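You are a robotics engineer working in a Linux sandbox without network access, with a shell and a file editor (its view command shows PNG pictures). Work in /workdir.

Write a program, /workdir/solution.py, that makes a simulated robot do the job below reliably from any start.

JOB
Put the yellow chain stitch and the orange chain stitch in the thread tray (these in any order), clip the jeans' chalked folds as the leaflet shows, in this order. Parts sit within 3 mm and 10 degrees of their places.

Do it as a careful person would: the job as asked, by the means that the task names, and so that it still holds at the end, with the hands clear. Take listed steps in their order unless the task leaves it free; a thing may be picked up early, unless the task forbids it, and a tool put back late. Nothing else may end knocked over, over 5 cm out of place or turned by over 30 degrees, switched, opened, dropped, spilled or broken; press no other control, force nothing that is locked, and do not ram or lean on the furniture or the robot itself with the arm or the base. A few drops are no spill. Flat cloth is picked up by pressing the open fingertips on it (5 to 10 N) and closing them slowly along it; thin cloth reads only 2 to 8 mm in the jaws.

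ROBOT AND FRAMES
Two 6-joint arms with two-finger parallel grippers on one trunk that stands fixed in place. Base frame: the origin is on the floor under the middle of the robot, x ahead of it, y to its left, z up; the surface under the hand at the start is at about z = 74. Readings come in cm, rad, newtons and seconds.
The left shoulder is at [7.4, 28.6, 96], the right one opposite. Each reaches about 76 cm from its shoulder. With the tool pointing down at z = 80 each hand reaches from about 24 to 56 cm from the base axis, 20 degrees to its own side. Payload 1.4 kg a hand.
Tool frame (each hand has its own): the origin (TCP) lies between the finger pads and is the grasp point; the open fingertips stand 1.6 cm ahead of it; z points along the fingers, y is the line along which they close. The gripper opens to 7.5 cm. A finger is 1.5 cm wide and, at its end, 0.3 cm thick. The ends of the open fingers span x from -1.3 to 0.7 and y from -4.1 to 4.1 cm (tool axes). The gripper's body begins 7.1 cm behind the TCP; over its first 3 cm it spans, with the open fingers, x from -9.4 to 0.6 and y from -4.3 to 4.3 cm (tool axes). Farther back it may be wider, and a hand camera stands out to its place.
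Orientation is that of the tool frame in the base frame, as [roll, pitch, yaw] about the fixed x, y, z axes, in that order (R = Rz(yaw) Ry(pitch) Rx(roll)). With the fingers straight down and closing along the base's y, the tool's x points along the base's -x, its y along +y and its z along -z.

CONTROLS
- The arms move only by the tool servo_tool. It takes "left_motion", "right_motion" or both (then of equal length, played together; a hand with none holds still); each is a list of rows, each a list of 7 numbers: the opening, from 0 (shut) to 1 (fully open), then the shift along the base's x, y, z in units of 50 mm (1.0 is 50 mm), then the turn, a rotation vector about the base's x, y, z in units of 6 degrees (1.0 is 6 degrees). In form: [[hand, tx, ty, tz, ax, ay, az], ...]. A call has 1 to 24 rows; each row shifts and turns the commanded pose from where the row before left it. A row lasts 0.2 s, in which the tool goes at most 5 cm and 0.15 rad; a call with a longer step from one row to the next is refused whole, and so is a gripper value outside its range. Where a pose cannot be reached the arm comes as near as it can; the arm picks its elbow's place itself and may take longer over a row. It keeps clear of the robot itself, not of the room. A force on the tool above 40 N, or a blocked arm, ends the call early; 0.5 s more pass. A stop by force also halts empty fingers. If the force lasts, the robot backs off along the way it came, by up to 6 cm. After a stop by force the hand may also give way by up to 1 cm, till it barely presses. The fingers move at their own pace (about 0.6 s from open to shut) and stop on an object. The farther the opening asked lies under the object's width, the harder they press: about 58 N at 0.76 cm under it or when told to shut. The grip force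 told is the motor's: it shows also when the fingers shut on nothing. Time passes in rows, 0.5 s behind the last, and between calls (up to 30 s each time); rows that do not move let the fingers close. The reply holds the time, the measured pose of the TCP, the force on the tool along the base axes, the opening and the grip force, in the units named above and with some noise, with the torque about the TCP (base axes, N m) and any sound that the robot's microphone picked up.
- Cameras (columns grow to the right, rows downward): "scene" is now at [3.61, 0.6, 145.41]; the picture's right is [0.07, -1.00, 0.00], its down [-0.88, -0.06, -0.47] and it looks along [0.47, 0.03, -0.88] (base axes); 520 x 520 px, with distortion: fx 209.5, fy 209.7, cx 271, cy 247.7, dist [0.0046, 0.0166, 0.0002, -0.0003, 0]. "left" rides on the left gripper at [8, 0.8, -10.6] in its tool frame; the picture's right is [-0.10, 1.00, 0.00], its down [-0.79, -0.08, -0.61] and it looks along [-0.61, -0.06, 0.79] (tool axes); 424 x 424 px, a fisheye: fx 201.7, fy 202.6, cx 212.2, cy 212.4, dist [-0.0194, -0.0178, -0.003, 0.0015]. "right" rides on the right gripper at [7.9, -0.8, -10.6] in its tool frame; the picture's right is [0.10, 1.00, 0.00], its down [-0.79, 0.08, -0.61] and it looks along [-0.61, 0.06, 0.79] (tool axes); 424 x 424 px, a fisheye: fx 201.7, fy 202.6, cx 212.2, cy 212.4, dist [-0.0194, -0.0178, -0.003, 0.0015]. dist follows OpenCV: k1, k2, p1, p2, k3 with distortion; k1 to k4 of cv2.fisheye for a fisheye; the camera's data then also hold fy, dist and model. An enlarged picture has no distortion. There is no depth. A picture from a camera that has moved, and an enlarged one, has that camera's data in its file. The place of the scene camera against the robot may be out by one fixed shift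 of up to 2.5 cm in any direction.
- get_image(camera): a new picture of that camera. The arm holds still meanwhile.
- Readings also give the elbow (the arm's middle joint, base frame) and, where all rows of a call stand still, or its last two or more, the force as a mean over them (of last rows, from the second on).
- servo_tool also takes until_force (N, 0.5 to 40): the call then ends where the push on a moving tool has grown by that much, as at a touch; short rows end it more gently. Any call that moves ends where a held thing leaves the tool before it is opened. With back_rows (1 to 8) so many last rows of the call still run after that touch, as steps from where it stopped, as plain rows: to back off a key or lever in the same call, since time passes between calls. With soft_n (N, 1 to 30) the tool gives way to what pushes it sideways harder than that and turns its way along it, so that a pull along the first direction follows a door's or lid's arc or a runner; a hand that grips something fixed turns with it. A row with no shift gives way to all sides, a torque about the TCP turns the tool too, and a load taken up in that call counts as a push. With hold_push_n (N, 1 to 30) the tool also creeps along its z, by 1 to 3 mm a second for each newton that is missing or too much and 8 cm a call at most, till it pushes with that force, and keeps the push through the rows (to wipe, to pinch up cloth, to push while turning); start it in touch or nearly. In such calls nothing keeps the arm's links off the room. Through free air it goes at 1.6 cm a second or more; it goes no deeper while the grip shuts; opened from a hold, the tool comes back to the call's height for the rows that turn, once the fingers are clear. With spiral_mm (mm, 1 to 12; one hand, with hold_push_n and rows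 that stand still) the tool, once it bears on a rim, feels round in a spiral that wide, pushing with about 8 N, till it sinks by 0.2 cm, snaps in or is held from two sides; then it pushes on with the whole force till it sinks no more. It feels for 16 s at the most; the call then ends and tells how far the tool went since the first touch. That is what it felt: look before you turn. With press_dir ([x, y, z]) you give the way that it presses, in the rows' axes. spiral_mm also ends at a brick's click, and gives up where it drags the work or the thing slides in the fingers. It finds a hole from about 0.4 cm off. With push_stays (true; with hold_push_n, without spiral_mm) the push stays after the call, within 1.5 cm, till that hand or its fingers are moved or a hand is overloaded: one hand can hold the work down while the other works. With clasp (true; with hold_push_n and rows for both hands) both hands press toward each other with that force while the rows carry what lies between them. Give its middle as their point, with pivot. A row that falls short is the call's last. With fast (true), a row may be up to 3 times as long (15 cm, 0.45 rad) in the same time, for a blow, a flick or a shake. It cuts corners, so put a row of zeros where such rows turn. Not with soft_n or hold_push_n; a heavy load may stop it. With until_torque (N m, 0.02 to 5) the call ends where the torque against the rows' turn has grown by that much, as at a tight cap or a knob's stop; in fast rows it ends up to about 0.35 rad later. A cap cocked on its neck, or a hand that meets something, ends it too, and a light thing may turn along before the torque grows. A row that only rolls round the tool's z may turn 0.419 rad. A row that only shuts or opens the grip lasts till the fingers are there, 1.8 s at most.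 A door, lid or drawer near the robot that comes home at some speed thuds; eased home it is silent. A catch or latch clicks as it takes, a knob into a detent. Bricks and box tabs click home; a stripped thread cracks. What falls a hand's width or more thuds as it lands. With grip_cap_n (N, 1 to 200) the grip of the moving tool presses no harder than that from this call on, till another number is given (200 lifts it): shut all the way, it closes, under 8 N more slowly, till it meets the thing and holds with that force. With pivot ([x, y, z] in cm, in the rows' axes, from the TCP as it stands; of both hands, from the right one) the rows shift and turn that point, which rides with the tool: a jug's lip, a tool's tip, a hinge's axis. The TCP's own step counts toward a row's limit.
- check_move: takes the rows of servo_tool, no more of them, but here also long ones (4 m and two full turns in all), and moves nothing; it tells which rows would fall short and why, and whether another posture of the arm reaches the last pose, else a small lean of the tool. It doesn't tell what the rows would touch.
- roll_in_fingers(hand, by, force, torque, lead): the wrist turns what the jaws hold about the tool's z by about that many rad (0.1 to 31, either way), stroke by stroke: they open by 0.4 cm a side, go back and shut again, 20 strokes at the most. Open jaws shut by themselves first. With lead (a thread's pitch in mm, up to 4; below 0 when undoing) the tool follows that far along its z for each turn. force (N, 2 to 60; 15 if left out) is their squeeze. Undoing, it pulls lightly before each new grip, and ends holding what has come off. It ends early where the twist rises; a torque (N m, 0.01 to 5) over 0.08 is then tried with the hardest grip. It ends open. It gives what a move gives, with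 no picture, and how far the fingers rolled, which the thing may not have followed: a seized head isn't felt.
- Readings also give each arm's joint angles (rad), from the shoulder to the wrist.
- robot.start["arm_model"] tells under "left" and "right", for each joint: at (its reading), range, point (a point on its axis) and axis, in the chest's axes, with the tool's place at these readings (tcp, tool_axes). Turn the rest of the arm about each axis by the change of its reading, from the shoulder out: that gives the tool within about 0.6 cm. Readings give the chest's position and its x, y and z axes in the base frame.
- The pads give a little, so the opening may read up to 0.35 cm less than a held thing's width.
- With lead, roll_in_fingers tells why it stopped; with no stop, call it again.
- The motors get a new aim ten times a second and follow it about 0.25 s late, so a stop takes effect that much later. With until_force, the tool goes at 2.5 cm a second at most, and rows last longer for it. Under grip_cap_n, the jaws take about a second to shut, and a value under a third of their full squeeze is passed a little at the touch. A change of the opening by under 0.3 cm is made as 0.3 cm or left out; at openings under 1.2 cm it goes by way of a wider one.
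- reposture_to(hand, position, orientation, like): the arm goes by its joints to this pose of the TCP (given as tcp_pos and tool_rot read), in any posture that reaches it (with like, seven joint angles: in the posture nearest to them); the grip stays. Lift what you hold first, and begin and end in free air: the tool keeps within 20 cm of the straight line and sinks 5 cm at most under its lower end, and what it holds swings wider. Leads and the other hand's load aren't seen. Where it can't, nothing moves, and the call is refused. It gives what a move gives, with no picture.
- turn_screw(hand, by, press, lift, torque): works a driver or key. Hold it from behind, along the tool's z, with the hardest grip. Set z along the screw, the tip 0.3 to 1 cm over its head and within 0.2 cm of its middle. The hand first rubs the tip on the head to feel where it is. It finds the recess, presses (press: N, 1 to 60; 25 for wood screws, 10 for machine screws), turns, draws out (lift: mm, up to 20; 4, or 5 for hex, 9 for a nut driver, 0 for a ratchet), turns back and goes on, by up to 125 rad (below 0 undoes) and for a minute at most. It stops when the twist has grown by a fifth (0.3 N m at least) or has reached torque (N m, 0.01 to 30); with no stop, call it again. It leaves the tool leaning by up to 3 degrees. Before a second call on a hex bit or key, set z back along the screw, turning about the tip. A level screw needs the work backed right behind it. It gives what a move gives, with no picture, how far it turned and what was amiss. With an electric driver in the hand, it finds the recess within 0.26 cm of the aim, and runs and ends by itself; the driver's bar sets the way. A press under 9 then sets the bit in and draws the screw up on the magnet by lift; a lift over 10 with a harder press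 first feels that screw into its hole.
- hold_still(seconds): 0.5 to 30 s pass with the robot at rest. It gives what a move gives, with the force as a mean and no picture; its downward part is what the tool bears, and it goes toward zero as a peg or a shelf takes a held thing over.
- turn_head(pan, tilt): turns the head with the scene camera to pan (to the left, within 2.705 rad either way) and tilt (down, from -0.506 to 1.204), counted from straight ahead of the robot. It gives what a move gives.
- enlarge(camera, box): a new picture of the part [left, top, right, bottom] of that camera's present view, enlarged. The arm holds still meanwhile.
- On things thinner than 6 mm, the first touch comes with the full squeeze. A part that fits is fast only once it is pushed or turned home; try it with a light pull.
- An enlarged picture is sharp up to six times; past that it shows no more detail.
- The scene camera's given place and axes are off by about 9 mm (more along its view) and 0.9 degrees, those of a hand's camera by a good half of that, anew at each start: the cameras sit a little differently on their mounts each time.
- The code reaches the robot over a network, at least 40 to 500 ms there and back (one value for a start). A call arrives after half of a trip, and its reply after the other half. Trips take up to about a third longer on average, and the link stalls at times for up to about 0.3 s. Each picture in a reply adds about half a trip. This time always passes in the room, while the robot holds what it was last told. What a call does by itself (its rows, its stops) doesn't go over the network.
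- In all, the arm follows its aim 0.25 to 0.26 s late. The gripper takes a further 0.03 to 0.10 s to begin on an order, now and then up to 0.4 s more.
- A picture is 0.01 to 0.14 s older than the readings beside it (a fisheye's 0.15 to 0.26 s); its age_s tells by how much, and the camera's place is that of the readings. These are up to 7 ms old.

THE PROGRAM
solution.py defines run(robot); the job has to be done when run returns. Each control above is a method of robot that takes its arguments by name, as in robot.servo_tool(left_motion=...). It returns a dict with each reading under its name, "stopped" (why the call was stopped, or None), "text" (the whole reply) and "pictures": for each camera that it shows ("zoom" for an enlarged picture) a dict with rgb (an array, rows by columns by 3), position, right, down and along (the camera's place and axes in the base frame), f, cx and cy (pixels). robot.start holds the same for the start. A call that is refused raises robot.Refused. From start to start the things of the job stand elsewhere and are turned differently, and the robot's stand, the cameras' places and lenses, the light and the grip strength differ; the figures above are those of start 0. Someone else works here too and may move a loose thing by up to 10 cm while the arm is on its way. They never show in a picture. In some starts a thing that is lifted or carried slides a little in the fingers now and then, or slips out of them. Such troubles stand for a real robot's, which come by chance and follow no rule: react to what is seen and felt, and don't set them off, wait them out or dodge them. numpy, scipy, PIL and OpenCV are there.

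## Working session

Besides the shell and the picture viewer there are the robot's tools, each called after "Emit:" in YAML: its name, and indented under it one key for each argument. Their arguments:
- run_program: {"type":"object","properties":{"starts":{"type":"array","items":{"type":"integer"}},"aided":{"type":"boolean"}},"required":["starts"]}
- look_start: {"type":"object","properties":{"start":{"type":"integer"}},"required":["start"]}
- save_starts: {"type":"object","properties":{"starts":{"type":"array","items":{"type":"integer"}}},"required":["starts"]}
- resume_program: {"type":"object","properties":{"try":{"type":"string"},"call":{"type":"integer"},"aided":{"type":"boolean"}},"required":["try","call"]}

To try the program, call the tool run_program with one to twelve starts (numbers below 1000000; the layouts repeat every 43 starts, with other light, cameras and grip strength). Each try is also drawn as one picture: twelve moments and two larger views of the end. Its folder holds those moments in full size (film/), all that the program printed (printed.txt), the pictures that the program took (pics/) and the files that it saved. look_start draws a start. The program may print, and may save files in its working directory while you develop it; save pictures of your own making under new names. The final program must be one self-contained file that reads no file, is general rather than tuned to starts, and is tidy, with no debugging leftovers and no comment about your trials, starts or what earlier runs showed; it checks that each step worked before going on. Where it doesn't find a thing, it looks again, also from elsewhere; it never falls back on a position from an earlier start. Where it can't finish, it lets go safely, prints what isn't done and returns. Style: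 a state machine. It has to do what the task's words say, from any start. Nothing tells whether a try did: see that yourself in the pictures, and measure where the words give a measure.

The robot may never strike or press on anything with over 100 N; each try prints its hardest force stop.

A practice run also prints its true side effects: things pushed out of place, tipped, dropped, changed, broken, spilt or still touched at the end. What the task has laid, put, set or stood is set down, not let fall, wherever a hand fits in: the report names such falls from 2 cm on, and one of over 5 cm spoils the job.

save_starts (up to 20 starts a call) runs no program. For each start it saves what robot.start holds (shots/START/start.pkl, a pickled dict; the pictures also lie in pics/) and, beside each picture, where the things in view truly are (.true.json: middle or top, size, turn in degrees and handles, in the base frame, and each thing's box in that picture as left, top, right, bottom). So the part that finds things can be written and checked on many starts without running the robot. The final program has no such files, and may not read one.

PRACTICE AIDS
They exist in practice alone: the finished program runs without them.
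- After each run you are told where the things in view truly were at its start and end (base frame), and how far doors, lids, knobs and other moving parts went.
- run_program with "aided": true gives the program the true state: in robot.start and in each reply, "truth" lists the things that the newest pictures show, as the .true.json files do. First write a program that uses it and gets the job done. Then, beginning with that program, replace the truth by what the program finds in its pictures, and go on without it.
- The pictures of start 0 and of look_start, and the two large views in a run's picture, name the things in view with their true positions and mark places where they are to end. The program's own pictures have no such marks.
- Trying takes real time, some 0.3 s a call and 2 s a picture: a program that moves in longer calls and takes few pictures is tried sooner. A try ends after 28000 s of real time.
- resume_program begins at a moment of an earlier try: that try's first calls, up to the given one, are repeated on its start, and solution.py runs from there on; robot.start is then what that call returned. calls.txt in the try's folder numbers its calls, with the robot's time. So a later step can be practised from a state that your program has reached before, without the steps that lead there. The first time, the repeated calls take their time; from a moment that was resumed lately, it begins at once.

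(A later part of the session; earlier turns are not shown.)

```bash
cd /workdir && cat src/c_arm.py src/d_terrain.py
```

```text
# ---------------------------------------------------------------- an arm and its calibration

class Kinematics:
    """Closed-form joint angles, axes and room to spare for tool poses as the motors read them."""
    LEAST_BEND, JOINT_MARGIN = 0.27, 0.05         # the elbow stays bent, and the joints stay off their stops

    def __init__(self, model, chest):
        moving = [k for k, axis in enumerate(model['axis']) if length(axis) > 0.5]
        points = np.array(model['point'])[moving] + chest
        tool = rigid(np.array(model['tool_axes']).T, np.add(model['tcp'], chest))
        wrist = points[5] + tool[:3, 2] * dot(points[4] - points[5], tool[:3, 2])
        self.base = np.array([*points[0, :2], points[1, 2]])
        self.offset = length(points[1] - self.base)
        self.links = length(np.diff([*points[1:4], wrist], axis=0))
        self.wrist = apply(inverse(tool), [wrist])
        ranges = np.array(model['range'])[moving]
        self.limits = ranges - ranges.mean(1, keepdims=True)
        self.reference = (tool, *self.solve(tool)[:3])
        self.limits[1:4] = (ranges + (self.reference[1] - np.array(model['at'])[moving])[:, None])[1:4]
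        self.limits += (self.JOINT_MARGIN, -self.JOINT_MARGIN)
        self.limits[2, 0] = self.LEAST_BEND

    def solve(self, tool):
        """Joint angles, points on the joints' axes, the axes, and how much farther the arm could stretch."""
        upper, fore, hand = self.links
        wrist, x, z = apply(tool, self.wrist)[..., 0, :], tool[..., :3, 0], tool[..., :3, 2]
        outward = (wrist - self.base) * (1, 1, 0)
        outward /= length(outward)[..., None]
        sideways = np.cross(UP, outward)

        def direction(angle):
            return np.sin(angle)[..., None] * outward + np.cos(angle)[..., None] * UP

        pitch = np.arctan2(dot(z, outward), z[..., 2]) % (2 * np.pi)
        swivel = np.cross(direction(pitch), sideways)
        shoulder, carpus = self.base + self.offset * outward, wrist - hand * direction(pitch)
        span = length(carpus - shoulder)
        longest = np.sqrt(upper ** 2 + fore ** 2 + 2 * upper * fore * np.cos(self.LEAST_BEND))
        bend = np.arccos(np.maximum((np.minimum(span, longest) ** 2 - upper ** 2 - fore ** 2) / (2 * upper * fore), -1))
        lean = (np.arctan2(dot(carpus - shoulder, outward), (carpus - shoulder)[..., 2])
                - np.arctan2(fore * np.sin(bend), upper + fore * np.cos(bend)))
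        angles = np.stack([np.arctan2(outward[..., 1], outward[..., 0]), lean, bend, pitch - lean - bend,
                           np.arcsin(np.clip(dot(z, sideways), -1, 1)),
                           np.arctan2(dot(np.cross(-swivel, x), z), dot(-swivel, x))], -1)
        points = np.broadcast_arrays(self.base, shoulder, shoulder + upper * direction(lean), carpus, wrist, wrist)
        axes = np.broadcast_arrays(UP, sideways, sideways, sideways, swivel, z)
        return angles, np.stack(points, -2), np.stack(axes, -2), longest - span

    def slack(self, tool):
        """Distance to the nearest limit of reach, roughly in cm; negative where out of reach."""
        angles, _, _, stretch = self.solve(tool)
        room = np.minimum(angles - self.limits[:, 0], self.limits[:, 1] - angles)[..., [0, 1, 3, 4, 5]].min(-1)
        return np.minimum(np.minimum(stretch, 15 * room), 15 * (self.limits[2, 1] - angles[..., 2]))

    def forward(self, angles):
        """The tool's pose for these angles, each kept within its range."""
        tool, known, points, axes = self.reference
        return self.swing(tool, points, axes, np.clip(angles, *self.limits.T) - known)

    def within_reach(self, tool):
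        return np.where(self.slack(tool)[..., None, None] > 0, tool, self.forward(self.solve(tool)[0]))

    @staticmethod
    def swing(tool, points, axes, change):
        """The tool's pose once the joints have turned by change."""
        rotations = turn(axes * change[..., None])
        joints = rigid(rotations, points - (rotations @ points[..., None])[..., 0])
        for k in range(5, -1, -1):
            tool = joints[..., k, :, :] @ tool
        return tool


class Calibration:
    """Maps the poses that the motors read to true poses in the board frame.

    The unknowns are the joints' offsets, their sag per cm of the hand's lever, the stand of the arm
    and the seat of the camera. What they leave unexplained in the last picture is applied near it.
    """
    SPREAD = np.repeat([0.05, 0.0006, 2.5, 0.5, 0.004, 0.015, 0.8, 0.01], [6, 6, 2, 1, 2, 1, 3, 3])
    PLAY = np.repeat([0.1, 0.004], 3)             # scatter of a single pose about the model

    def __init__(self, kinematics, nominal_eye):
        self.kinematics, self.nominal_eye = kinematics, nominal_eye
        self.tips = None                          # the fingertips' place in the camera's frame
        self.reset(np.eye(4))

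    def reset(self, board):
        self.stand = inverse(board) @ rigid(position=self.kinematics.base)
        self.values, self.covariance = np.zeros(24), np.eye(24)
        self.sightings, self.last, self.rest = [], np.eye(4), np.zeros(6)

    def eye(self, values=None):
        return nudge(self.nominal_eye, (self.values if values is None else values)[18:])

    def model(self, read, values):
        _, points, axes, _ = self.kinematics.solve(read)
        lever = dot(np.cross(UP, apply(read, [(-3.5, 0, -11)]) - points), axes)
        tool = self.kinematics.swing(read, points, axes, values[:6] + values[6:12] * lever)
        return nudge(self.stand, values[12:18]) @ rigid(position=-self.kinematics.base) @ tool

    def true(self, read):
        distance = length(gap(read, self.last) / np.repeat([12, 0.5], 3))
        return nudge(self.model(read, self.values), np.multiply.outer(np.exp(-distance ** 2), self.rest))

    def read(self, true):
        to_base = rigid(position=self.kinematics.base) @ inverse(self.stand)
        read = to_base @ true
        for _ in range(4):
            read = nudge(read, gap(to_base @ true, to_base @ self.true(read)))
        return read

    def uncertainty(self, read):
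        """Standard deviation of the camera's pose that the model gives for this reading."""
        poses = np.array([self.model(read, values) @ self.eye(values)
                          for values in self.values + 1e-3 * np.eye(25, 24) * self.SPREAD])
        slopes = gap(poses[:24], poses[24]).T * 1e3
        return np.hypot(np.sqrt(np.diag(slopes @ self.covariance @ slopes.T)), 1.5 * self.PLAY)

    def learn(self, read, fix):
        covariance = np.linalg.inv(fix.information + np.diag((100 * self.PLAY) ** -2)) + np.diag(self.PLAY ** 2)
        self.sightings.append((read, fix.pose, np.linalg.inv(np.linalg.cholesky(covariance))))
        reads, cameras, whitening = map(np.array, zip(*self.sightings))

        def misfit(scaled):
            values = scaled * self.SPREAD
            errors = (whitening @ gap(cameras, self.model(reads, values) @ self.eye(values))[..., None])[..., 0]
            errors /= (1 + dot(errors, errors)[:, None] / 16) ** 0.25
            tips = [] if self.tips is None else (apply(inverse(self.eye(values)), FINGERTIPS)[0] - self.tips) / 0.02
            return np.r_[errors.ravel(), tips, scaled]

        result = least_squares(misfit, self.values / self.SPREAD, max_nfev=8)
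        self.values, self.covariance = result.x * self.SPREAD, np.linalg.inv(result.jac.T @ result.jac)
        self.last, self.rest = read, gap(fix.pose @ inverse(self.eye()), self.model(read, self.values))


def straight(start, goal, pace=1.0, turning_pace=0.1):
    """Poses along a straight move, at most a pace (cm, rad) apart; the start itself is left out."""
    step = gap(goal, start)
    count = max(1, int(np.ceil(max(length(step[:3]) / pace, length(step[3:]) / turning_pace))))
    return nudge(start, np.linspace(0, 1, count + 1)[1:, None] * step)


class Blocked(Exception):
    """A move did not get where it was meant to."""


class Arm:
    """Moves one hand. Its methods take true poses; the rows sent to the robot are worked out from them."""
    SLAB_FRONT, SLAB_TOP, LINK_RADIUS = 18.5, 83.5, 8.0
    BULGES = ((0, 0, 0), (-9.4, 0, -7.1), (-9.4, 0, -10.1), (-8.5, 0, -20), (9.5, 0, -11))

    def __init__(self, robot, side):
        self.robot, self.side, self.readings = robot, side, robot.start
        self.kinematics = Kinematics(robot.start['arm_model'][side], robot.start['chest position'])
        eye = inverse(self.reading()) @ reported_pose(robot.start['pictures'][side])
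        self.calibration = Calibration(self.kinematics, eye)
        self.command, self.opening = self.reading(), self.width()
        self.parked = False

    def reading(self):
        rotation = Rotation.from_euler('xyz', self.readings[self.side + '_tool_rot']).as_matrix()
        return rigid(rotation, self.readings[self.side + '_tcp_pos'])

    def width(self):
        return self.readings[self.side + '_grip_width']

    def pose(self):
        return self.calibration.true(self.reading())

    def joints(self, read, true):
        """Where shoulder, elbow and the wrist's two joints are, given the tool's poses as read and in truth."""
        return apply(true @ inverse(read), self.kinematics.solve(read)[1][..., 1:5, :])

    def room(self, read, true):
        """How far the hand keeps from the slab that carries the arms, and the links from the wall."""
        x, _, z = np.moveaxis(apply(read, self.BULGES), -1, 0)
        from_slab = np.maximum(x - self.SLAB_FRONT, z - self.SLAB_TOP).min(-1)
        return np.minimum(from_slab, self.joints(read, true)[..., 1].min(-1) - self.LINK_RADIUS - WALL_Y)

    def slack(self, poses):
        read = self.calibration.read(poses)
        return np.minimum(self.kinematics.slack(read), self.room(read, poses))

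    def parts(self, opening):
        """Point clouds (tool frame) of the hand's convex parts, its camera and the camera's stalk."""
        eye = self.calibration.eye()
        camera = apply(eye, lattice((-1.8, 0, 1.8), (-1.8, 0, 1.8), (-2.5, 0.5)))
        stalk = np.linspace(eye[:3, 3], (0, 0, -13), 6)[:, None] + lattice((0,), (-0.8, 0.8), (-0.8, 0.8))
        return [*hand_parts(opening), camera, stalk.reshape(-1, 3)]

    def hull(self, opening):
        return np.vstack(self.parts(opening))

    def bodies(self):
        """Point clouds of all the arm's convex parts, as it stands."""
        joints = self.joints(self.reading(), self.pose())[:, None] + corners((3.5, 3.5, 3.5))
        return [*map(np.vstack, zip(joints, joints[1:])), *(apply(self.pose(), part) for part in self.parts(self.width()))]

    def play(self, commands, **options):
        """Send commanded poses, one a row. Raises Blocked where the arm stops or stays far behind."""
        self.parked = False
        commands = [pose for a, b in zip([self.command, *commands], commands) for pose in straight(a, b, 4.5, 0.14)]
        for first in range(0, len(commands), 24):
            chunk = np.array([self.command, *commands[first:first + 24]])
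            steps = gap(chunk[1:], chunk[:-1]) / np.repeat([5, np.radians(6)], 3)
            rows = [[min(self.opening / FULL_OPENING, 1.0), *map(float, step)] for step in steps]
            self.readings = self.robot.servo_tool(**{self.side + '_motion': rows}, **options)
            self.command = chunk[-1]
            lag = gap(self.command, self.reading())
            if self.readings['stopped'] or length(lag[:3]) > 2.5 or length(lag[3:]) > 0.15:
                reason = self.readings['stopped'] or 'the hand stayed behind'
                self.rest()
                raise Blocked(reason)

    def grip(self, opening, **options):
        self.opening = opening
        self.play([self.command] * 2, **options)

    def rest(self, seconds=0.5):
        """Wait until the hand has come to rest. Later moves count from where it is then."""
        for _ in range(8):
            before = self.reading()
            self.readings = self.robot.hold_still(seconds=seconds)
            if length(gap(self.reading(), before)[:3]) < 0.02:
                break
        self.command = self.reading()

    def glide(self, *goals, pace=1.0):
        """Move in straight lines through the goals, pace cm a row."""
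        path = [self.command]
        for goal in goals:
            path += list(straight(path[-1], self.calibration.read(goal), pace))
        self.play(self.kinematics.within_reach(np.array(path[1:] + path[-1:])))

    def shift(self, step, twist=(0, 0, 0)):
        """Shift and turn the command in the board's axes, keeping whatever lead it has over the hand."""
        axes = self.calibration.stand[:3, :3]
        goal = nudge(self.command, np.r_[step @ axes, twist @ axes])
        self.play([*straight(self.command, goal), goal])

    def miss(self, goal, point):
        """How far a point of the tool is from where it would be at the goal."""
        return (apply(goal, [point]) - apply(self.pose(), [point]))[0]

    def lead(self):
        """How far the command lies beyond the hand."""
        return gap(self.command, self.reading())[:3]

    def settle(self, goal, point=PINCH):
        """Lead the command past the goal until friction lets a point of the tool arrive."""
        step = gap(goal, self.pose())
        if length(step[3:]) > 0.025:
            self.shift(step[:3], step[3:])
        for _ in range(4):
            miss = self.miss(goal, point)
            if length(miss * (1, 1, 0.6)) < 0.14 or length(self.lead()) > 1.2:
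                break
            self.shift(0.85 * miss)

    def leaning(self, position, heading):
        """The most upright tool pose at position, with this heading, that is well within reach."""
        tilts = np.arange(-25, 46, 2.5)
        poses = rigid(pointing(heading, tilts), position)
        return poses[(np.abs(tilts - 5) - 50 * np.minimum(self.slack(poses), 1.5)).argmin()]

    def arc(self, start, goal):
        """Commands for a swing by the joints that sags no lower than the straight line."""
        first, last = self.kinematics.solve(np.array([start, goal]))[0]
        share = np.linspace(0, 1, 41)[:, None]
        path = self.kinematics.forward(first + share * (last - first))
        steps = gap(path[1:], path[:-1])
        count = 2 + int(60 * max(length(steps[:, :3]).max() / 3.6, length(steps[:, 3:]).max() / 0.12))
        share = np.linspace(0, 1, count + 1)[1:, None]
        share = share ** 2 * (3 - 2 * share)
        path = self.kinematics.forward(first + share * (last - first))
        floor = start[2, 3] + share[:, 0] * (goal[2, 3] - start[2, 3])
        return self.kinematics.within_reach(raised(path, np.maximum(0, floor - path[:, 2, 3])))

    def travel(self, goal, clearance):
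        """Go up, across and down to goal, no higher than needed. clearance rates a path of true poses."""
        start, goal = self.command, self.kinematics.within_reach(self.calibration.read(goal))
        routes = []
        for level in min(start[2, 3], goal[2, 3]) + np.arange(0, 30):
            a, b = (self.kinematics.within_reach(raised(pose, max(0, level - pose[2, 3]))) for pose in (start, goal))
            read = np.array([a, *self.arc(a, b)])
            true = self.calibration.true(read)
            routes.append((min(clearance(true) - 1.2, self.room(read, true).min() + 0.3), a, read[1:], b))
            if routes[-1][0] > 0:
                break
        _, a, across, b = max(routes, key=lambda route: route[0])
        path = list(across)
        if length(gap(a, start)) > 0.01:
            path = [*self.kinematics.within_reach(straight(start, a, 1.5)), a] + path
        if length(gap(b, goal)) > 0.01:
            path += [b, *self.kinematics.within_reach(straight(b, goal, 1.5))]
        self.play(path + [goal])


# ---------------------------------------------------------------- what stands in the way

class Terrain:
    """Height maps of the table: ground is what a clip stands on, solid is all that a hand must clear."""
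    CELL, CORNER, SHAPE = 0.25, np.array([-80.0, -100.0]), (560, 800)

    def __init__(self, tray, clips=()):
        self.ground = np.full(self.SHAPE, TABLE_Z, np.float32)
        self.fill(self.ground, rectangle(MAT_HALF[0] + 0.5, MAT_HALF[1] + 0.5), MAT_Z)
        self.fill(self.ground, rectangle(*TRAY_HALF), TRAY_FLOOR, tray)
        self.fill(self.ground, JEANS_SHAPE, JEANS_Z)
        self.fixed = self.ground.copy()
        for half, y in RACKS:
            self.fill(self.fixed, rectangle(half, 0.15, y=y), RACK_TOP)
        self.fill(self.fixed, rectangle(*TRAY_HALF), TRAY_RIM, tray)
        self.fixed[self.cells(rectangle(*np.subtract(TRAY_HALF, 0.9)), tray)] = TRAY_FLOOR
        for x, first, last, top in FOLDS:
            self.fill(self.fixed, rectangle(0.15, (last - first) / 2, x, (first + last) / 2), top)
        self.solid = self.fixed.copy()
        self.fill(self.solid, rectangle(15, 45, 35, 25), 101)                  # the leaflet behind the board
        self.fill(self.solid, rectangle(70, 15, -10, WALL_Y - 15), 200)
        for clip in clips:
            points = clip.corners()
            self.fill(self.solid, cv2.convexHull(np.float32(points[:, :2]))[:, 0], points[:, 2].max())
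        self.grown = {}

    def cells(self, polygon, frame):
        points = apply(frame, np.c_[polygon, np.zeros(len(polygon))])[:, :2]
        mask = np.zeros(self.SHAPE, np.uint8)
        cv2.fillPoly(mask, [np.round((points - self.CORNER)[:, ::-1] / self.CELL * 8).astype(np.int32)], 1, shift=3)
        return mask > 0

    def fill(self, heights, polygon, z, frame=np.eye(4)):
        np.maximum(heights, z, out=heights, where=self.cells(polygon, frame))

    def height(self, heights, points):
        index = np.clip(np.round((points[..., :2] - self.CORNER) / self.CELL), 0, np.subtract(self.SHAPE, 1)).astype(int)
        return heights[index[..., 0], index[..., 1]]

    def drape(self):
        """The heights at which a limp thread lies over the fixed things."""
        heights = self.fixed
        for _ in range(9):
            heights = np.maximum(heights, cv2.dilate(heights, np.ones((3, 3))) - 1.7 * self.CELL)
        return heights

    def hides(self, points, camera):
        """Which points the fixed things hide from a camera."""
        rays = (camera - points) / length(camera - points)[:, None]
        path = points + np.arange(0.4, 8, 0.2)[:, None, None] * rays
        return (self.height(self.fixed, path) > path[..., 2]).any(0)

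    def clearance(self, poses, points, margin):
        """For each pose, the least height of the points over what lies within margin beside them.

        A negative margin lets them brush past edges.
        """
        if margin not in self.grown:
            kernel = cv2.getStructuringElement(cv2.MORPH_ELLIPSE, (2 * round(abs(margin) / self.CELL) + 1,) * 2)
            self.grown[margin] = (cv2.dilate if margin > 0 else cv2.erode)(self.solid, kernel)
        points = apply(poses, points)
        return (points[..., 2] - self.height(self.grown[margin], points)).min(-1)
```

```bash
cd /workdir && cat src/e_clips.py src/f_threads.py src/g_plan.py
```

```text
# ---------------------------------------------------------------- finding clips

STANDING = np.eye(3)
LYING = turn([(0, np.pi / 2, 0)])[0] @ turn([(0, 0, 0), (0, 0, np.pi / 2)])        # narrow or wide face up
TINTS = {'red': ((1.0, -1.5, 0.5), (70, 150, 220), (0.6, 0.28, 0.14)),             # see tinted()
         'green': ((-0.7, 1.0, -0.3), (90, 160, 250), (0.33, 0.2, 0.09))}
SLIDE = np.diag([0.25, 0.25, 0, 0, 0, 0.25])[[0, 1, 5]]                            # motions on level ground
ANY_WAY = np.diag([0.5, 0.5, 0.5, 0.25, 0.25, 0.25])
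PLACES = lattice(np.arange(-26, 26, 0.4), np.arange(-62, 46, 0.4))                 # where a clip may be,
PLACES = PLACES[(PLACES[:, 0] < 19) | (PLACES[:, 1] < -24)]                        # short of the leaflet's drawings


class Clip:
    """A clip's colour and the pose of its middle: x along the slot, z from the jaws to the top."""

    def __init__(self, colour, pose, match=1.0):
        self.colour, self.size, self.pose, self.match = colour, CLIP_SIZE[colour], pose, match

    @property
    def position(self):
        return self.pose[:3, 3]

    def corners(self, margin=0.0):
        return apply(self.pose, corners(self.size / 2 + margin))


def at_rest(colour, rotations, places, terrain):
    """Poses of clips turned by rotations that rest on the ground at places (x, y)."""
    height = terrain.height(terrain.ground, places) + np.abs(rotations[..., 2, :]) @ CLIP_SIZE[colour] / 2
    return rigid(rotations, np.stack(np.broadcast_arrays(places[..., 0], places[..., 1], height), -1))


def clip_surface(colour, spacing):
    """Points on a clip, their normals, and their areas: negative on the steel spring, zero on the slot."""
    size, points, normals, areas = CLIP_SIZE[colour], [], [], []
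    counts = np.round(size / spacing).astype(int)
    for axis, side in itertools.product(range(3), (-1, 1)):
        face = lattice(*[[side / 2] if k == axis else (np.arange(n) + 0.5) / n - 0.5 for k, n in enumerate(counts)]) * size
        x, y, above_jaws = (face + (0, 0, size[2] / 2 - JAW_LENGTH[colour])).T
        plastic = np.where((np.abs(x) < 0.25) & (np.abs(above_jaws - 0.5) < 0.5), -1.0, 1.0)
        points.append(face)
        normals.append(np.tile(np.eye(3)[axis] * side, (len(face), 1)))
        slot = np.where(above_jaws > 0, 0, np.where(above_jaws > 0.3 - JAW_LENGTH[colour], 0.24, 0.36))      # half its width
        areas.append(plastic * (np.abs(y) >= slot) * size.prod() / size[axis] / len(face))
    return np.vstack(points), np.vstack(normals), np.concatenate(areas)


def tinted(view, colour):
    """An image that is 1 on this colour, -1 elsewhere, and 0 where it is too dark to tell.

    Glare pales a colour, so the tint that is asked for sinks as the green channel's level rises.
    """
    weights, levels, thresholds = TINTS[colour]
    rgb = cv2.GaussianBlur(view.rgb, (0, 0), 0.9)
    tint = np.log(rgb + 3) @ weights / np.interp(rgb[..., 1], levels, thresholds)
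    return np.float32(np.clip(2.5 * (tint - 1), -1, 1) * np.clip(rgb.max(2) / 12 - 1, 0, 1))


class ClipFinder:
    """Fits clips of one colour to located views. The pixels of the other known clips count for nothing."""

    def __init__(self, views, colour, terrain, others=()):
        self.views, self.colour, self.terrain = views, colour, terrain
        self.evidence = [tinted(view, colour) * view.clear * (tinted(view, other) <= 0)
                         for view in views for other in TINTS if other != colour]
        for clip in others:
            self.explain(clip)

    def explain(self, clip):
        if clip.colour == self.colour:
            for view, evidence in zip(self.views, self.evidence):
                if view.shows(clip.corners()).any():
                    view.paint(evidence, clip.corners(0.08), 0.0)

    def scorer(self, spacing, near, solid=True):
        """A function that rates clip poses by the area of matching pixels that they cover, less the others.

        What the terrain hides of a clip at the pose near is left out, unless solid is false.
        """
        points, normals, areas = clip_surface(self.colour, spacing)
        layers = []
        for view, evidence in zip(self.views, self.evidence):
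            hidden = self.terrain.hides(apply(near, points), view.pose[:3, 3]) if solid else False
            blur = np.clip(0.35 * spacing * view.pixels_per_cm(near[:3, 3]), 0.3, 8)
            layers.append((view, cv2.GaussianBlur(evidence, (0, 0), blur),
                           areas * ~np.bool_(hidden) * length(view.pose[:3, 3] - near[:3, 3]) ** 2))

        def score(poses, best_case=False):
            total = 0
            for view, evidence, weights in layers:
                cameras = inverse(poses) @ view.pose
                rays = cameras[..., None, :3, 3] - points
                values = sample(evidence, view.project(points, cameras))
                values = np.abs(values) * np.sign(weights) if best_case else values
                total = total + (values * np.maximum(dot(rays, normals), 0) / dot(rays, rays) ** 1.5) @ weights
            return total
        return score

    def refine(self, pose, motions, solid=True):
        """The best pose that these motions (rows of six, as for nudge) reach from pose, and its score."""
        score = self.scorer(0.17, pose, solid)
        step = search(lambda trials: 20 * score(nudge(pose, trials @ motions)), np.ones(len(motions)), len(motions) * 30)
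        pose = nudge(pose, step @ motions)
        return score(pose), Clip(self.colour, pose, score(pose) / max(score(pose, best_case=True), 1.5))

    def best(self, places):
        """The clip that fits best around the places (x, y), standing, lying or leaning. None if there is none."""
        ground = np.c_[places, self.terrain.height(self.terrain.ground, places)]
        votes = sum(np.maximum(*(sample(evidence, view.project(ground + UP * height)) for height in (0.6, 2.8)))
                    for view, evidence in zip(self.views, self.evidence))
        places = places[np.argsort(-votes)[:min(400, (votes > 0.5).sum())]]
        if not len(places):
            return None
        yaws = turn(np.radians(np.arange(0, 180, 22.5))[:, None] * UP)
        rough = self.scorer(0.5, rigid(position=(*np.median(places, 0), MAT_Z)), solid=False)
        seeds = [at_rest(self.colour, yaws @ rotation, places[:, None], self.terrain).reshape(-1, 4, 4)
                 for rotation in (STANDING, LYING[0])]
        scores = [rough(poses) for poses in seeds]
        fits = []
        for poses, score in zip(seeds, scores):
            if score.max() >= 0.6 * np.max(scores):
                pose = poses[score.argmax()]
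                flips = turn([(0, 0, 0), (0, 0, np.pi)][:1 if pose[2, 2] > 0.5 else 2])
                rolls = turn([(0, 0, 0), (0, 0, np.pi / 2)])
                for flip, roll in itertools.product(flips, rolls):
                    fits.append(self.refine(at_rest(self.colour, flip @ pose[:3, :3] @ roll, pose[:2, 3], self.terrain), SLIDE))
        if not fits:
            return None
        score, clip = max(fits, key=lambda fit: fit[0] * abs(fit[1].match))
        if clip.match < 0.85 and length(np.ptp([view.pose[:3, 3] for view in self.views], axis=0)) > 8:
            free_score, free = max((self.refine(fit.pose, ANY_WAY) for _, fit in fits),
                                   key=lambda fit: fit[0])
            if free.match > clip.match + 0.08 and free_score > score:
                clip = free
        return clip if clip.match > 0.45 else None

    def all(self, places, most):
        clips = []
        while len(clips) < most and (clip := self.best(places)):
            clips.append(clip)
            self.explain(clip)
        return clips


def squared_up(held):
    """A clip's pose in the tool frame once the closing fingers have centred it and laid its faces flat."""
    normal = held[:3, np.abs(held[1, :3]).argmax()]
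    return nudge(held, np.r_[0, -held[1, 3], 0, np.cross(normal * np.sign(normal[1]), (0, 1, 0))])


def refit_held(views, tool, clip, terrain, others):
    """Fit a held clip anew on what sticks out from the fingers. It can slide and swivel between their pads."""
    shaded = apply(tool, corners((0.9, 1.0, 0.9)) + (0, 0, 0.3))
    finder = ClipFinder([view.without([shaded]) for view in views], clip.colour, terrain, others)
    x, y, z = tool[:3, :3].T
    swivel = np.r_[np.cross(y, clip.position - apply(tool, [PINCH])[0]), y]
    motions = np.array([np.r_[x, 0, 0, 0], np.r_[z, 0, 0, 0], 0.3 * swivel])
    score, found = finder.refine(clip.pose, 0.2 * motions)
    if found.match < 0.75:
        wide_score, wide = finder.refine(clip.pose, 0.9 * motions)
        if wide_score > score + 0.5:
            return wide
    return found


# ---------------------------------------------------------------- finding threads

def thread_pixels(view, scale):
    """The pixels on thin yellow or orange lines in an enlarged view of about scale pixels a cm."""
    red, _, blue = np.moveaxis(np.log(cv2.GaussianBlur(view.rgb, (0, 0), 0.8) + 12), -1, 0)
    kernel = cv2.getStructuringElement(cv2.MORPH_ELLIPSE, (2 * int(0.2 * scale) + 5,) * 2)
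    warmth = cv2.morphologyEx(red - blue, cv2.MORPH_TOPHAT, kernel)
    inside = cv2.erode(view.clear, kernel, borderValue=0) > 0
    for rim in ring(rectangle(*np.add(MAT_HALF, 0.4))):                     # the board's rim is such a line too
        inside &= view.footprint((along([rim], MAT_Z - 0.4, 2)[0][:, None] + corners((0.6, 0.6, 0.5))).reshape(-1, 3)) == 0
    return np.argwhere((warmth > 0.2) & (warmth > 0.6 * cv2.dilate(warmth, kernel)) & inside)[:, ::-1]


def shows_thread(view, point):
    scale = view.pixels_per_cm(point)
    return (length(thread_pixels(view, scale) - view.project([point])) < 0.7 * scale).sum() > 0.3 * scale


def find_strands(views, terrain):
    """Points on each stretch of thread in enlarged views, taking it to lie draped over the things."""
    drape, points = terrain.drape(), []
    for view in views:
        camera = view.pose[:3, 3]
        hits = view.hit(thread_pixels(view, view.picture['f'] / (camera[2] - MAT_Z)), terrain, drape)
        points.append(hits[camera[2] - hits[:, 2] > 0.62 * length(camera - hits)])           # not seen at a graze
    points = np.vstack(points)
    return link_up(points[~is_trimming(points)])


def is_trimming(points):
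    """Which points lie on thin warm-coloured things that are no loose thread: racks and stitching."""
    x, y = np.abs(points[:, 0]), points[:, 1]
    stitched = (x < 1.6) & (y < 11.2) | ((x < 0.9) | (np.abs(x - FOLDS[1][0]) < 1.0)) & (y < 15.2)
    return stitched | (x > 21) | (y < -20)


def link_up(points, shortest=2.5):
    """The points thinned out and grouped into strands, without the specks."""
    if not len(points):
        return []
    cells = np.unique(np.round(points[:, :2] / STRAND_CELL), axis=0, return_inverse=True)[1].ravel()
    points = np.stack([np.bincount(cells, column) for column in points.T], 1) / np.bincount(cells)[:, None]
    count, labels = connected_components(cdist(points[:, :2], points[:, :2]) < 0.55)
    return [strand for strand in (points[labels == k] for k in range(count)) if length(np.ptp(strand, axis=0)) > shortest]


def in_tray(points, tray):
    return (np.abs(apply(inverse(tray), points)[:, :2]) < np.subtract(TRAY_HALF, 0.3)).all(1)


def from_seam(points):
    """How far points lie from where the chain stitches leave the seam."""
    return cdist(points, lattice((-SEAM_X, SEAM_X), (SEAM_END,), (JEANS_Z,))).min(1)


# ---------------------------------------------------------------- planning grasps

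HOVER = 3.5                                       # how far a hand rises straight up from a grasp
JAW_ROOM = 1.4                                    # how much wider than a thing the fingers open
HALF_TURN = planar((0, 0, np.pi))                 # a clip looks the same after it
Grasp = namedtuple('Grasp', 'arm tool width cost')                     # the cost is infinite if there is no way


def effort(arm, tools, opening, terrain, steepest=62, lowest=0.03, margin=0.25):
    """How awkward these tool poses are for the arm; infinite where it cannot take them."""
    shape, tools = tools.shape[:-2], tools.reshape(-1, 4, 4)
    tilt = np.degrees(np.arccos(np.clip(-tools[:, 2, 2], -1, 1)))
    cost = np.where((tilt < steepest) & (np.abs(tools[:, 2, 1]) < 0.4), (np.maximum(tilt - 15, 0) / 28) ** 2, np.inf)
    points = arm.hull(opening)
    fingers, body = points[points[:, 2] > -3], points[points[:, 2] <= -3]
    for room, least, weight in ((lambda poses: terrain.clearance(poses, fingers, margin), lowest, 0),
                                (lambda poses: terrain.clearance(poses, body, 0.75), 0.5, 0.6),
                                (arm.slack, 0.25, 1.5),
                                (lambda poses: arm.slack(raised(poses, HOVER)), 0.0, 0)):
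        live = np.isfinite(cost)
        if live.any():
            spare = room(tools[live]) - least
            cost[live] += np.where(spare > 0, weight / (np.abs(spare) + 0.5), np.inf)
    live = np.isfinite(cost)
    cost[live] += 0.8 * (terrain.clearance(tools[live], fingers, 0.75) < lowest)
    return cost.reshape(shape)


def thread_grasp(arm, points, wanted, terrain):
    """The best way to pinch a thread at one of the wanted points: near an end, off the ground if it can be.

    The longer part of the thread had best leave the fingers on the side away from the camera.
    """
    tools, costs = [], []
    options = lattice(np.arange(-45, 46, 15), np.arange(0, 46, 7.5))
    for point in points[wanted]:
        distances = length(points - point)
        around = points[distances < 1.2, :2]
        course = np.linalg.eigh((around - around.mean(0)).T @ (around - around.mean(0)))[1][:, 1]
        longer_side = points[distances < 3].mean(0) - point
        height = point[2] - terrain.height(terrain.ground, point)
        for x, y in (course, -course):
            rotations = pointing(np.degrees(np.arctan2(y, x)) + options[:, 0], options[:, 1])
            poses = rigid(rotations, point - rotations @ PINCH)
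            tips = apply(poses, [(FINGER_FRONT, 0, 1.6), (-0.25, 0, 1.6)])[..., 2].min(1)
            tools.append(raised(poses, np.maximum(0, point[2] - height + 0.05 - tips)))
            costs.append(4 * abs(length(longer_side) - 0.8) - 7 * min(height, 1.0) + (options[:, 0] / 35) ** 2
                         + options[:, 1] / 12 * (height < 0.5) + 6 * (dot(longer_side[:2], np.array([x, y])) < 0))
    tools = np.concatenate(tools)
    costs = np.concatenate(costs) + effort(arm, tools, THREAD_OPENING, terrain, lowest=-0.05, margin=-0.25)
    return Grasp(arm, tools[costs.argmin()], 0.0, costs.min())


class Planner:
    """Finds grasps that take a clip to its goal, by way of rests on the flat of the jeans where needed.

    A rest lets the other hand take over, or the same hand take a new grip to stand a lying clip up.
    """
    TRANSFER = 1.5                                # cost of one more pick and place
    SPOTS = ((-11, -13), (-6, -13), (6, -13), (11, -13), (-11, -6), (-5, -5), (5, -5), (11, -6),
             (-11.5, 1), (11.5, 1), (-4.5, 1), (4.5, 1))

    def __init__(self, arms, clip, goal, terrain):
        self.arms, self.terrain, self.size = arms, terrain, clip.size
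        self.goals = np.array([goal, goal @ HALF_TURN])
        self.grips, self.widths, self.penalties = self.list_grips()
        yaws = turn(np.radians(np.arange(0, 360, 30))[:, None] * UP)
        rotations = (yaws[:, None] @ [STANDING, *LYING, *(LYING @ HALF_TURN[:3, :3])]).reshape(-1, 3, 3)
        rests = at_rest(clip.colour, rotations, np.array(self.SPOTS)[:, None], terrain).reshape(-1, 4, 4)
        self.rests = rests[terrain.clearance(rests, lattice(*np.linspace(-0.5, 0.5, 3) * clip.size[:, None]), 1.0) > -0.1]
        self.onward = None                        # for each rest, the cost of getting from there to the goal
        self.tables = {}

    def list_grips(self):
        """Tool poses in the clip's frame: on its wide faces, on its narrow faces, or end to end."""
        grips, widths, penalties = [], [], []
        for heading, (below_top, pad, penalty) in itertools.product((0, 90, 180, 270), ((1.15, 1.1, 0), (1.0, 1.45, 0.4))):
            rotations = pointing(heading, np.arange(-126, 127, 6))
            grips += list(rigid(rotations, UP * (self.size[2] / 2 - below_top) - rotations @ (0.1, 0, pad)))
            widths += [self.size[int(heading % 180 == 0)]] * len(rotations)
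            penalties += [penalty + 0.9 * (heading % 180 > 0)] * len(rotations)
        for roll in (-1, 1):
            rotations = turn(np.radians(np.arange(0, 360, 15))[:, None] * UP) @ turn((roll * np.pi / 2, 0, 0))
            grips += list(rigid(rotations, -rotations @ (0.1, 0, 1.4)))
            widths += [self.size[2]] * len(rotations)
            penalties += [2.0] * len(rotations)
        return np.array(grips), np.array(widths), np.array(penalties)

    def efforts(self, arm, poses, **limits):
        """A table of the efforts of holding a clip at each of the poses by each of the grips."""
        table = np.empty((len(poses), len(self.grips)))
        for width in np.unique(self.widths):
            chosen = self.widths == width
            table[:, chosen] = effort(arm, poses[:, None] @ self.grips[chosen], width + JAW_ROOM, self.terrain, **limits)
        return table

    def after(self, arm):
        """For each grip, the cost of all that is left to do once the arm holds the clip by it."""
        cost = self.efforts(arm, self.goals, steepest=40).min(0) * 1.5
        if self.onward is not None:
            cost = np.minimum(cost, (self.tables[arm] + self.onward[:, None]).min(0))
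        return cost + self.penalties + self.TRANSFER

    def include_rests(self):
        if self.onward is None:
            self.tables = {arm: self.efforts(arm, self.rests) for arm in self.arms}
            for _ in range(3):
                self.onward = np.min([(self.tables[arm] + self.after(arm)).min(1) for arm in self.arms], 0)

    def pick(self, pose):
        """The best way to take hold of the clip at pose."""
        options = []
        for arm in self.arms:
            costs = self.efforts(arm, pose[None])[0] + self.after(arm)
            k = costs.argmin()
            options.append(Grasp(arm, pose @ self.grips[k], self.widths[k], costs[k]))
        return min(options, key=lambda grasp: grasp.cost)

    def place(self, arm, held, width):
        """Where best to set down a clip whose pose in the tool frame is held."""
        direct = effort(arm, self.goals @ inverse(held), width + JAW_ROOM, self.terrain, steepest=45) * 1.5
        if direct.min() < 2.5:
            return self.goals[direct.argmin()]
        self.include_rests()
        by_rest = effort(arm, self.rests @ inverse(held), width + JAW_ROOM, self.terrain, 66, -0.2) + self.onward
        costs = np.r_[direct, by_rest]
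        return np.concatenate([self.goals, self.rests])[costs.argmin()] if np.isfinite(costs.min()) else None
```

```bash
cd /workdir && cat src/h_station.py src/dev_wrap.py
```

```text
# ---------------------------------------------------------------- the robot, and what it knows of the table

class Station:
    """Takes and locates pictures, and moves one arm at a time clear of all that is known to be on the table."""
    HEAD_POSES = ((0, 1.05), (0.25, 0.95), (-0.25, 0.95), (0, 1.2))
    TOURS = {'left': (((0, 20), 0, 10, 28), ((0, 18), -60, 10, 24), ((0, 20), 40, 25, 22), ((0, 8), -20, 30, 22),
                      ((0, 16), -90, 15, 20), ((0, 24), 20, 20, 26)),
             'right': (((0, -26), 0, 10, 28), ((0, -30), 60, 10, 24), ((0, -30), -60, 20, 24), ((-3, -20), 30, 30, 22),
                       ((0, -24), -30, 10, 20), ((5, -28), 20, 20, 26))}          # point, heading, tilt, distance
    AHEAD = np.array([43.0, 0.0, 0.0])            # the middle of the area in which the board is sought

    def __init__(self, robot):
        self.robot = robot
        self.arms = self.left, self.right = Arm(robot, 'left'), Arm(robot, 'right')
        self.clips = []                           # the clips that stand or lie somewhere
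        self.scene = None                         # the scene camera's whole view
        self.overviews = []                       # its latest enlarged views with no arm in the way
        self.adopt(planar(self.AHEAD))

    def adopt(self, board):
        """Start afresh from this pose of the board in the robot's base frame."""
        self.tray = planar((0, TRAY_Y, 0))
        self.unlocated = 0                        # hand pictures in a row that could not be located
        for arm in self.arms:
            arm.calibration.reset(board)

    def others(self, clip=None):
        return [other for other in self.clips if other is not clip]

    def terrain(self, without=None):
        return Terrain(self.tray, self.others(without))

    # ---- moving

    def go(self, arm, goal, load=None):
        """Travel to goal with the other arm out of the way. load gives the points of a held thing in the tool frame."""
        self.park(self.right if arm is self.left else self.left)
        self.travel(arm, goal, load)

    def travel(self, arm, goal, load=None):
        terrain, points = self.terrain(), arm.hull(arm.opening)
        points = points if load is None else np.vstack([points, load])
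        arm.travel(goal, lambda path: terrain.clearance(path, points, 1.0).min())

    def park(self, *arms):
        for arm in arms:
            if not arm.parked:
                side = 1 if arm is self.left else -1
                self.travel(arm, arm.calibration.true(rigid(pointing(30 * side, 15), (28, 43 * side, 101))))
                arm.parked = True

    def viewpoint(self, arm, point, heading, tilt, distance):
        """The free tool pose nearest to this heading, tilt and distance that shows point. Also how near it is."""
        options = lattice(np.arange(-120, 121, 10), np.arange(-10, 51, 5), distance + np.array([-2, 0, 3, 7]))
        rotations = pointing(options[:, 0], options[:, 1])
        ahead = arm.calibration.eye()[:3, 3] + options[:, 2:] * (-0.26, 0, 0.966)
        poses = rigid(rotations, point - (rotations @ ahead[..., None])[..., 0])
        free = (arm.slack(poses) > 0.8) & (self.terrain().clearance(poses, arm.hull(arm.opening), 1.0) > 1.5)
        cost = (((options - (heading, tilt, distance)) / (20, 10, 3)) ** 2).sum(1) + 1e3 * ~free
        return poses[cost.argmin()], cost.min()

    def visit(self, arm, point, heading, tilt, distance):
        """Bring a hand's camera to a viewpoint; the other hand stands in where this one cannot get near."""
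        options = {hand: self.viewpoint(hand, point, heading, tilt, distance) for hand in self.arms}
        arm = min(options, key=lambda hand: options[hand][1] + 25 * (hand is not arm))
        self.go(arm, options[arm][0])
        return arm

    # ---- seeing

    def enlarge(self, camera, view, points):
        """An enlarged view of the part of view that shows the points."""
        pixels, size = view.project(points), len(view.rgb)
        half = np.clip(np.ptp(pixels, axis=0).max() / 2, size / 12, size * 0.4)
        middle = np.clip((pixels.max(0) + pixels.min(0)) / 2, half, size - half)
        while view.fisheye and length(np.abs(middle - size / 2) + half) > 0.55 * size:       # stay within the lens's circle
            middle, half = middle + 0.02 * (size / 2 - middle), max(0.98 * half, size / 12)
        reply = self.robot.enlarge(camera=camera, box=[int(edge) for edge in (*(middle - half), *(middle + half))])
        return View(reply['pictures']['zoom'], view.pose)

    def locate(self, views, spread, clips):
        """Fit the views' common pose to the board's lines, trying the grid's neighbouring squares if need be."""
        guess = views[0].pose
        bare = [view.without([clip.corners(0.3) for clip in clips]) for view in views]

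        def starts():
            if spread[:3].max() + 20 * spread[3:].max() < 0.9:
                yield guess, spread
            for wide in (spread * 1.2, np.maximum(2 * spread, np.repeat([1.5, 0.03], 3))):
                step, _ = search_outlines(bare[0], (MAT_OUTLINE, JEANS_OUTLINE), lambda trials: nudge(guess, trials), wide)
                yield nudge(guess, step), wide
            for x, y in ((0, 1), (0, -1), (1, 0), (-1, 0)):
                yield planar((x * GRID_PITCH[0], y * GRID_PITCH[1], 0)) @ nudge(guess, step), wide

        for pose, prior in starts():
            for view in bare:
                view.pose = pose
            fix = fit_lines(bare, prior, self.tray)
            if fix.good and (np.abs(gap(fix.pose, guess)) < 4.5 * spread).all():
                for view in views:
                    view.pose = fix.pose
                return fix
        return None

    def look(self, arm, *regions, held=None):
        """The hand's whole view and enlarged views of the regions (point clouds), located; the arm learns from it."""
        arm.rest()
        read, calibration = arm.reading(), arm.calibration
        views = [View(self.robot.get_image(camera=arm.side)['pictures'][arm.side], arm.pose() @ calibration.eye())]
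        views += [self.enlarge(arm.side, views[0], points) for points in regions]
        for view in views:
            view.hide_hand(arm.width(), calibration.eye())
        fix = self.locate(views, calibration.uncertainty(read), self.clips + ([held] if held else []))
        self.unlocated = 0 if fix else self.unlocated + 1
        if fix:
            calibration.learn(read, fix)
        return views

    def look_past(self, arm, points):
        """An enlarged scene view of the points in which whatever the arm hides does not count."""
        return self.enlarge('scene', self.scene, points).without(arm.bodies())

    def overview(self):
        """Park both arms, and take enlarged scene views of the clips' side, the jeans and the tray's side."""
        self.park(*self.arms)
        self.overviews = [self.enlarge('scene', self.scene, lattice((-20, 20), ys, (76,)))
                          for ys in ((-60, -16), (-22, 18), (12, 52))]
        self.find_tray(self.overviews[-1])

    def find_board(self, attempt):
        """Find the board with the scene camera, and locate that camera on it. Tells whether that worked."""
        self.park(*self.arms)
        pan, tilt = self.HEAD_POSES[attempt % len(self.HEAD_POSES)]
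        self.robot.turn_head(pan=pan, tilt=tilt)
        picture = self.robot.get_image(camera='scene')['pictures']['scene']
        camera = reported_pose(picture)
        table = self.enlarge('scene', View(picture, camera), lattice((20, 70), (-60, 50), (MAT_Z,)))
        place, contrast = search_outlines(table, (MAT_OUTLINE, JEANS_OUTLINE),
                                          lambda trials: inverse(planar(trials + self.AHEAD)) @ camera, np.array([10, 12, 0.1]))
        self.adopt(planar(place + self.AHEAD))
        self.scene = View(picture, inverse(planar(place + self.AHEAD)) @ camera)
        if contrast < 0.25:
            return False
        table.pose = self.scene.pose
        self.overview()
        fix = self.locate([table, *self.overviews], np.repeat([1.5, 0.02], 3), [])
        if fix:
            self.scene.pose = fix.pose
        return bool(fix)

    def find_tray(self, view):
        """Search a view for the tray's outline, and take its place from there if it has been moved."""
        finds = [search_outlines(view, [TRAY_OUTLINE], lambda trials: inverse(self.tray @ planar(trials)) @ view.pose,
                                 np.array(spread)) for spread in ((0.5, 0.5, 0.02), (6, 6, 0.3))]
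        place, contrast = finds[int(finds[1][1] > finds[0][1] + 0.15)]
        if contrast > 0.3 and length(place * (1, 1, 13)) > 1.5:
            self.tray = self.tray @ planar(place)

    def calibrate(self, arm):
        """Look at the board from several sides until the arm's readings can be trusted. Tells whether they can."""
        calibration, fingers = arm.calibration, []
        arm.opening = FULL_OPENING
        for (x, y), *direction in self.TOURS[arm.side]:
            point = np.array([x, y, MAT_Z])
            self.go(arm, self.viewpoint(arm, point, *direction)[0])
            whole = self.look(arm, point + corners((9, 9, 0)))[0]
            if len(fingers) < 2:
                fingers.append(self.enlarge(arm.side, View(whole.picture, calibration.nominal_eye),
                                            FINGERTIPS + corners((0, 5.5, 0))))
                calibration.tips = find_fingertips(fingers, calibration.nominal_eye, arm.width())
            if len(calibration.sightings) >= 4:
                return True
        return False


# ================= development wrapper
import pickle,builtins,time,traceback
np.set_printoptions(precision=2,suppress=True,linewidth=220)
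DEG=np.r_[1,1,1,[57.3]*3]
class DEV: pass
def log(*a): builtins.print(DEV.spy.calls,*a,file=open('log.txt','a'))
class Spy:
    def __init__(s,robot):
        s.r=robot;s.start=robot.start;s.Refused=robot.Refused;s.n=0;s.truth={};s.calls=0;s.t=0;s.seen={};s.note(robot.start)
    def note(s,r):
        if 'truth' in r:
            s.truth=r['truth']
            for t in r['truth']:
                if 'board' in t['name']: s.B=np.array(t['centre'])*(1,1,0)
    def __getattr__(s,name):
        def f(**k):
            r=getattr(s.r,name)(**k);s.calls+=1;s.t=r.get('time_s',s.t)
            for p in r.get('pictures',{}).values(): p['n']=s.n;s.n+=1
            s.note(r)
            extra=[l for l in r['text'].split('\n') if not l.startswith(('left_','right_','chest','head','time_s','left joints','right joints','stops so far'))]
            if name in('servo_tool','hold_still') and (extra or r['stopped']): log('   !!',r['stopped'],extra)
            return r
        return f
def true_clip(colour,p):
    if not DEV.spy.truth: return ''
    T=[t for t in DEV.spy.truth if colour in t['name'] and 'clip' in t['name']]
    if not T: return ''
    t=min(T,key=lambda t:length(np.array(t['centre'])-DEV.spy.B-p))
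    return 'TRUE %s yaw %.0f tilt %.0f'%(np.array(t['centre'])-DEV.spy.B,t['yaw'],t['tilt'])
def desc(c):
    R=c.pose;k='S%.0f/%.0f'%(np.degrees(np.arctan2(R[1,0],R[0,0])),np.degrees(np.arccos(min(R[2,2],1)))) if R[2,2]>.7 else 'L%.0f%s'%(np.degrees(np.arctan2(R[1,2],R[0,2])),'w' if abs(R[2,1])>.7 else 'n')
    return '%s %s %s m%.2f'%(c.colour,c.position,k,c.match)
def tdesc(T): return '%s h%.0f t%.0f'%(T[:3,3],np.degrees(np.arctan2(-T[1,0],-T[0,0])),np.degrees(np.arcsin(-T[2,0])))
def hook(owner,name,after):
    f=getattr(owner,name) if not isinstance(owner,dict) else owner[name]
    def g(*a,**k):
        r=f(*a,**k);after(r,*a,**k);return r
    if isinstance(owner,dict): owner[name]=g
    else: setattr(owner,name,g)
REC=[]
def record(views,**k):
    st=DEV.job.station
    REC.append(dict(call=DEV.spy.calls,n=[v.picture.get('n') for v in views],pose=views[0].pose,tray=st.tray,truth=DEV.spy.truth,B=getattr(DEV.spy,'B',None),state=DEV.state,clips=[(c.colour,c.pose) for c in st.clips],**k));pickle.dump(REC,open('log.pkl','wb'))
def on_look(views,st,arm,*regions,held=None):
    cal=arm.calibration
    log('  look',arm.side,'pics',[v.picture['n'] for v in views],'OK' if not st.unlocated else 'FAILED','pred',gap(views[0].pose,DEV.guess)*DEG,'tries',DEV.fits)
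    record(views,eye=cal.eye(),w=arm.width(),side=arm.side,read=arm.reading(),good=not st.unlocated,guess=DEV.guess,held=DEV.job.held,tool=arm.pose(),cal=(cal.values,cal.stand))
_locate=Station.locate
def locate(self,views,*a):
    DEV.guess=views[0].pose;DEV.fits=0;DEV.fix=_locate(self,views,*a);return DEV.fix
Station.locate=locate
def on_fit(r,*a): DEV.fits+=1
hook(globals(),'fit_lines',on_fit)
hook(Station,'look',on_look)
hook(Station,'look_past',lambda v,st,arm,p:record([v],bodies=arm.bodies(),held=DEV.job.held,tool=arm.pose(),colour=DEV.job.clip.colour,goal=DEV.job.goal))
hook(Station,'overview',lambda r,st:(log('  overview',[v.picture['n'] for v in st.overviews]),record(st.overviews)))
hook(Station,'find_board',lambda r,st,a:log('  board',r,'tries',getattr(DEV,'fits',0),getattr(DEV.spy,'B',None),'scene at',st.scene.pose[:3,3]))
def on_tray(r,st,v):
    if st.tray is not DEV.tray: log('  tray',(gap(st.tray,np.eye(4))*DEG)[[0,1,5]]);DEV.tray=st.tray
DEV.tray=None
hook(Station,'find_tray',on_tray)
hook(globals(),'find_strands',lambda S,V,t:log('  strands',*['n%d out%d %s..%s'%(len(s),(~in_tray(s,DEV.job.station.tray)).sum(),s.min(0).round(1),s.max(0).round(1)) for s in S]))
hook(ClipFinder,'best',lambda c,f,p:DEV.state=='inspect_clips' and log('  best',len(f.views),c and desc(c),c and true_clip(c.colour,c.position)))
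hook(Job,'add_missing',lambda r,j,*a:[log('  unseen',desc(c),true_clip(c.colour,c.position)) for c in j.unseen])
hook(globals(),'refit_held',lambda c,V,tool,clip,*a:log('  held',(inverse(tool)@c.pose)[:3,3],'change',(gap(c.pose,clip.pose)*DEG).round(2),desc(c),true_clip(c.colour,c.position)))
def on_refine(r,*a,**k): DEV.match=r[1].match;DEV.found=r[1]
hook(ClipFinder,'refine',on_refine)
def on_shift(r,arm,step,*a):
    if DEV.verbose: log('    shift',step,'->',arm.pose()[:3,3],'lead',arm.lead(),'F',arm.readings[arm.side+'_ft_force'],'w',arm.width())
hook(Arm,'shift',on_shift)
hook(Arm,'play',lambda r,arm,c,**k:DEV.leads and len(c)>3 and log('      play',len(c),tdesc(arm.pose()),'lead',arm.lead(),'slack %.1f'%arm.kinematics.slack(np.array(c)).min()))
DEV.leads=False
MOVES=[]
def on_move(r,arm,c=None,**k):
    MOVES.append(dict(call=DEV.spy.calls,side=arm.side,state=DEV.state,n=len(c) if hasattr(c,'__len__') else 0,tail=np.array(c[-6:]) if hasattr(c,'__len__') else None,command=arm.command,read=arm.reading(),true=arm.pose(),q=arm.readings[arm.side+'_joint angles'],F=arm.readings[arm.side+'_ft_force'],w=arm.width()))
hook(Arm,'play',on_move);hook(Arm,'rest',on_move)
hook(Arm,'grip',lambda r,arm,o,**k:log('  grip',o,'->',arm.width(),tdesc(arm.pose())))
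def on_state(name):
    f=getattr(Job,name)
    def g(self):
        DEV.state=name;t0=time.process_time();log(name,'t=%.0f'%DEV.spy.t)
        try: r=f(self)
        except Exception as e:
            log('  EXC',repr(e))
            if not isinstance(e,(Blocked,Stuck)): log(traceback.format_exc())
            raise
        if name=='reach_clip': log('  hover',desc(DEV.found),true_clip(self.clip.colour,self.clip.position))
        if name in('choose_clip','reach_thread') and self.grasp: log('  grasp',self.grasp.arm.side,tdesc(self.grasp.tool),'w',self.grasp.width,'cost %.1f'%self.grasp.cost,'cpu %.1f'%(time.process_time()-t0))
        if name=='carry_clip' and self.goal is not None: log('  goal',desc(Clip(self.clip.colour,self.goal)))
        if name=='check_clip': log('  CHECK',desc(DEV.found),'placed',len(self.placed),true_clip(self.clip.colour,self.clip.position))
        if DEV.stop(self,name): return None
        return r
    g.__name__=name;setattr(Job,name,g)
for _n in 'survey find_thread reach_thread pinch_thread pull_thread lift_thread lay_thread find_clips sweep inspect_clips choose_clip reach_clip grip_clip carry_clip feed_clip set_clip release_clip check_clip final_check let_go recover give_up'.split(): on_state(_n)
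DEV.verbose=False;DEV.stop=lambda job,name:False;DEV.setup=lambda job:None
def run(robot):
    DEV.spy=Spy(robot);DEV.job=Job(DEV.spy);DEV.setup(DEV.job);DEV.job.run();pickle.dump(MOVES,open('moves.pkl','wb'));log('END t=%.0f cpu %.0f'%(DEV.spy.t,time.process_time()))
```

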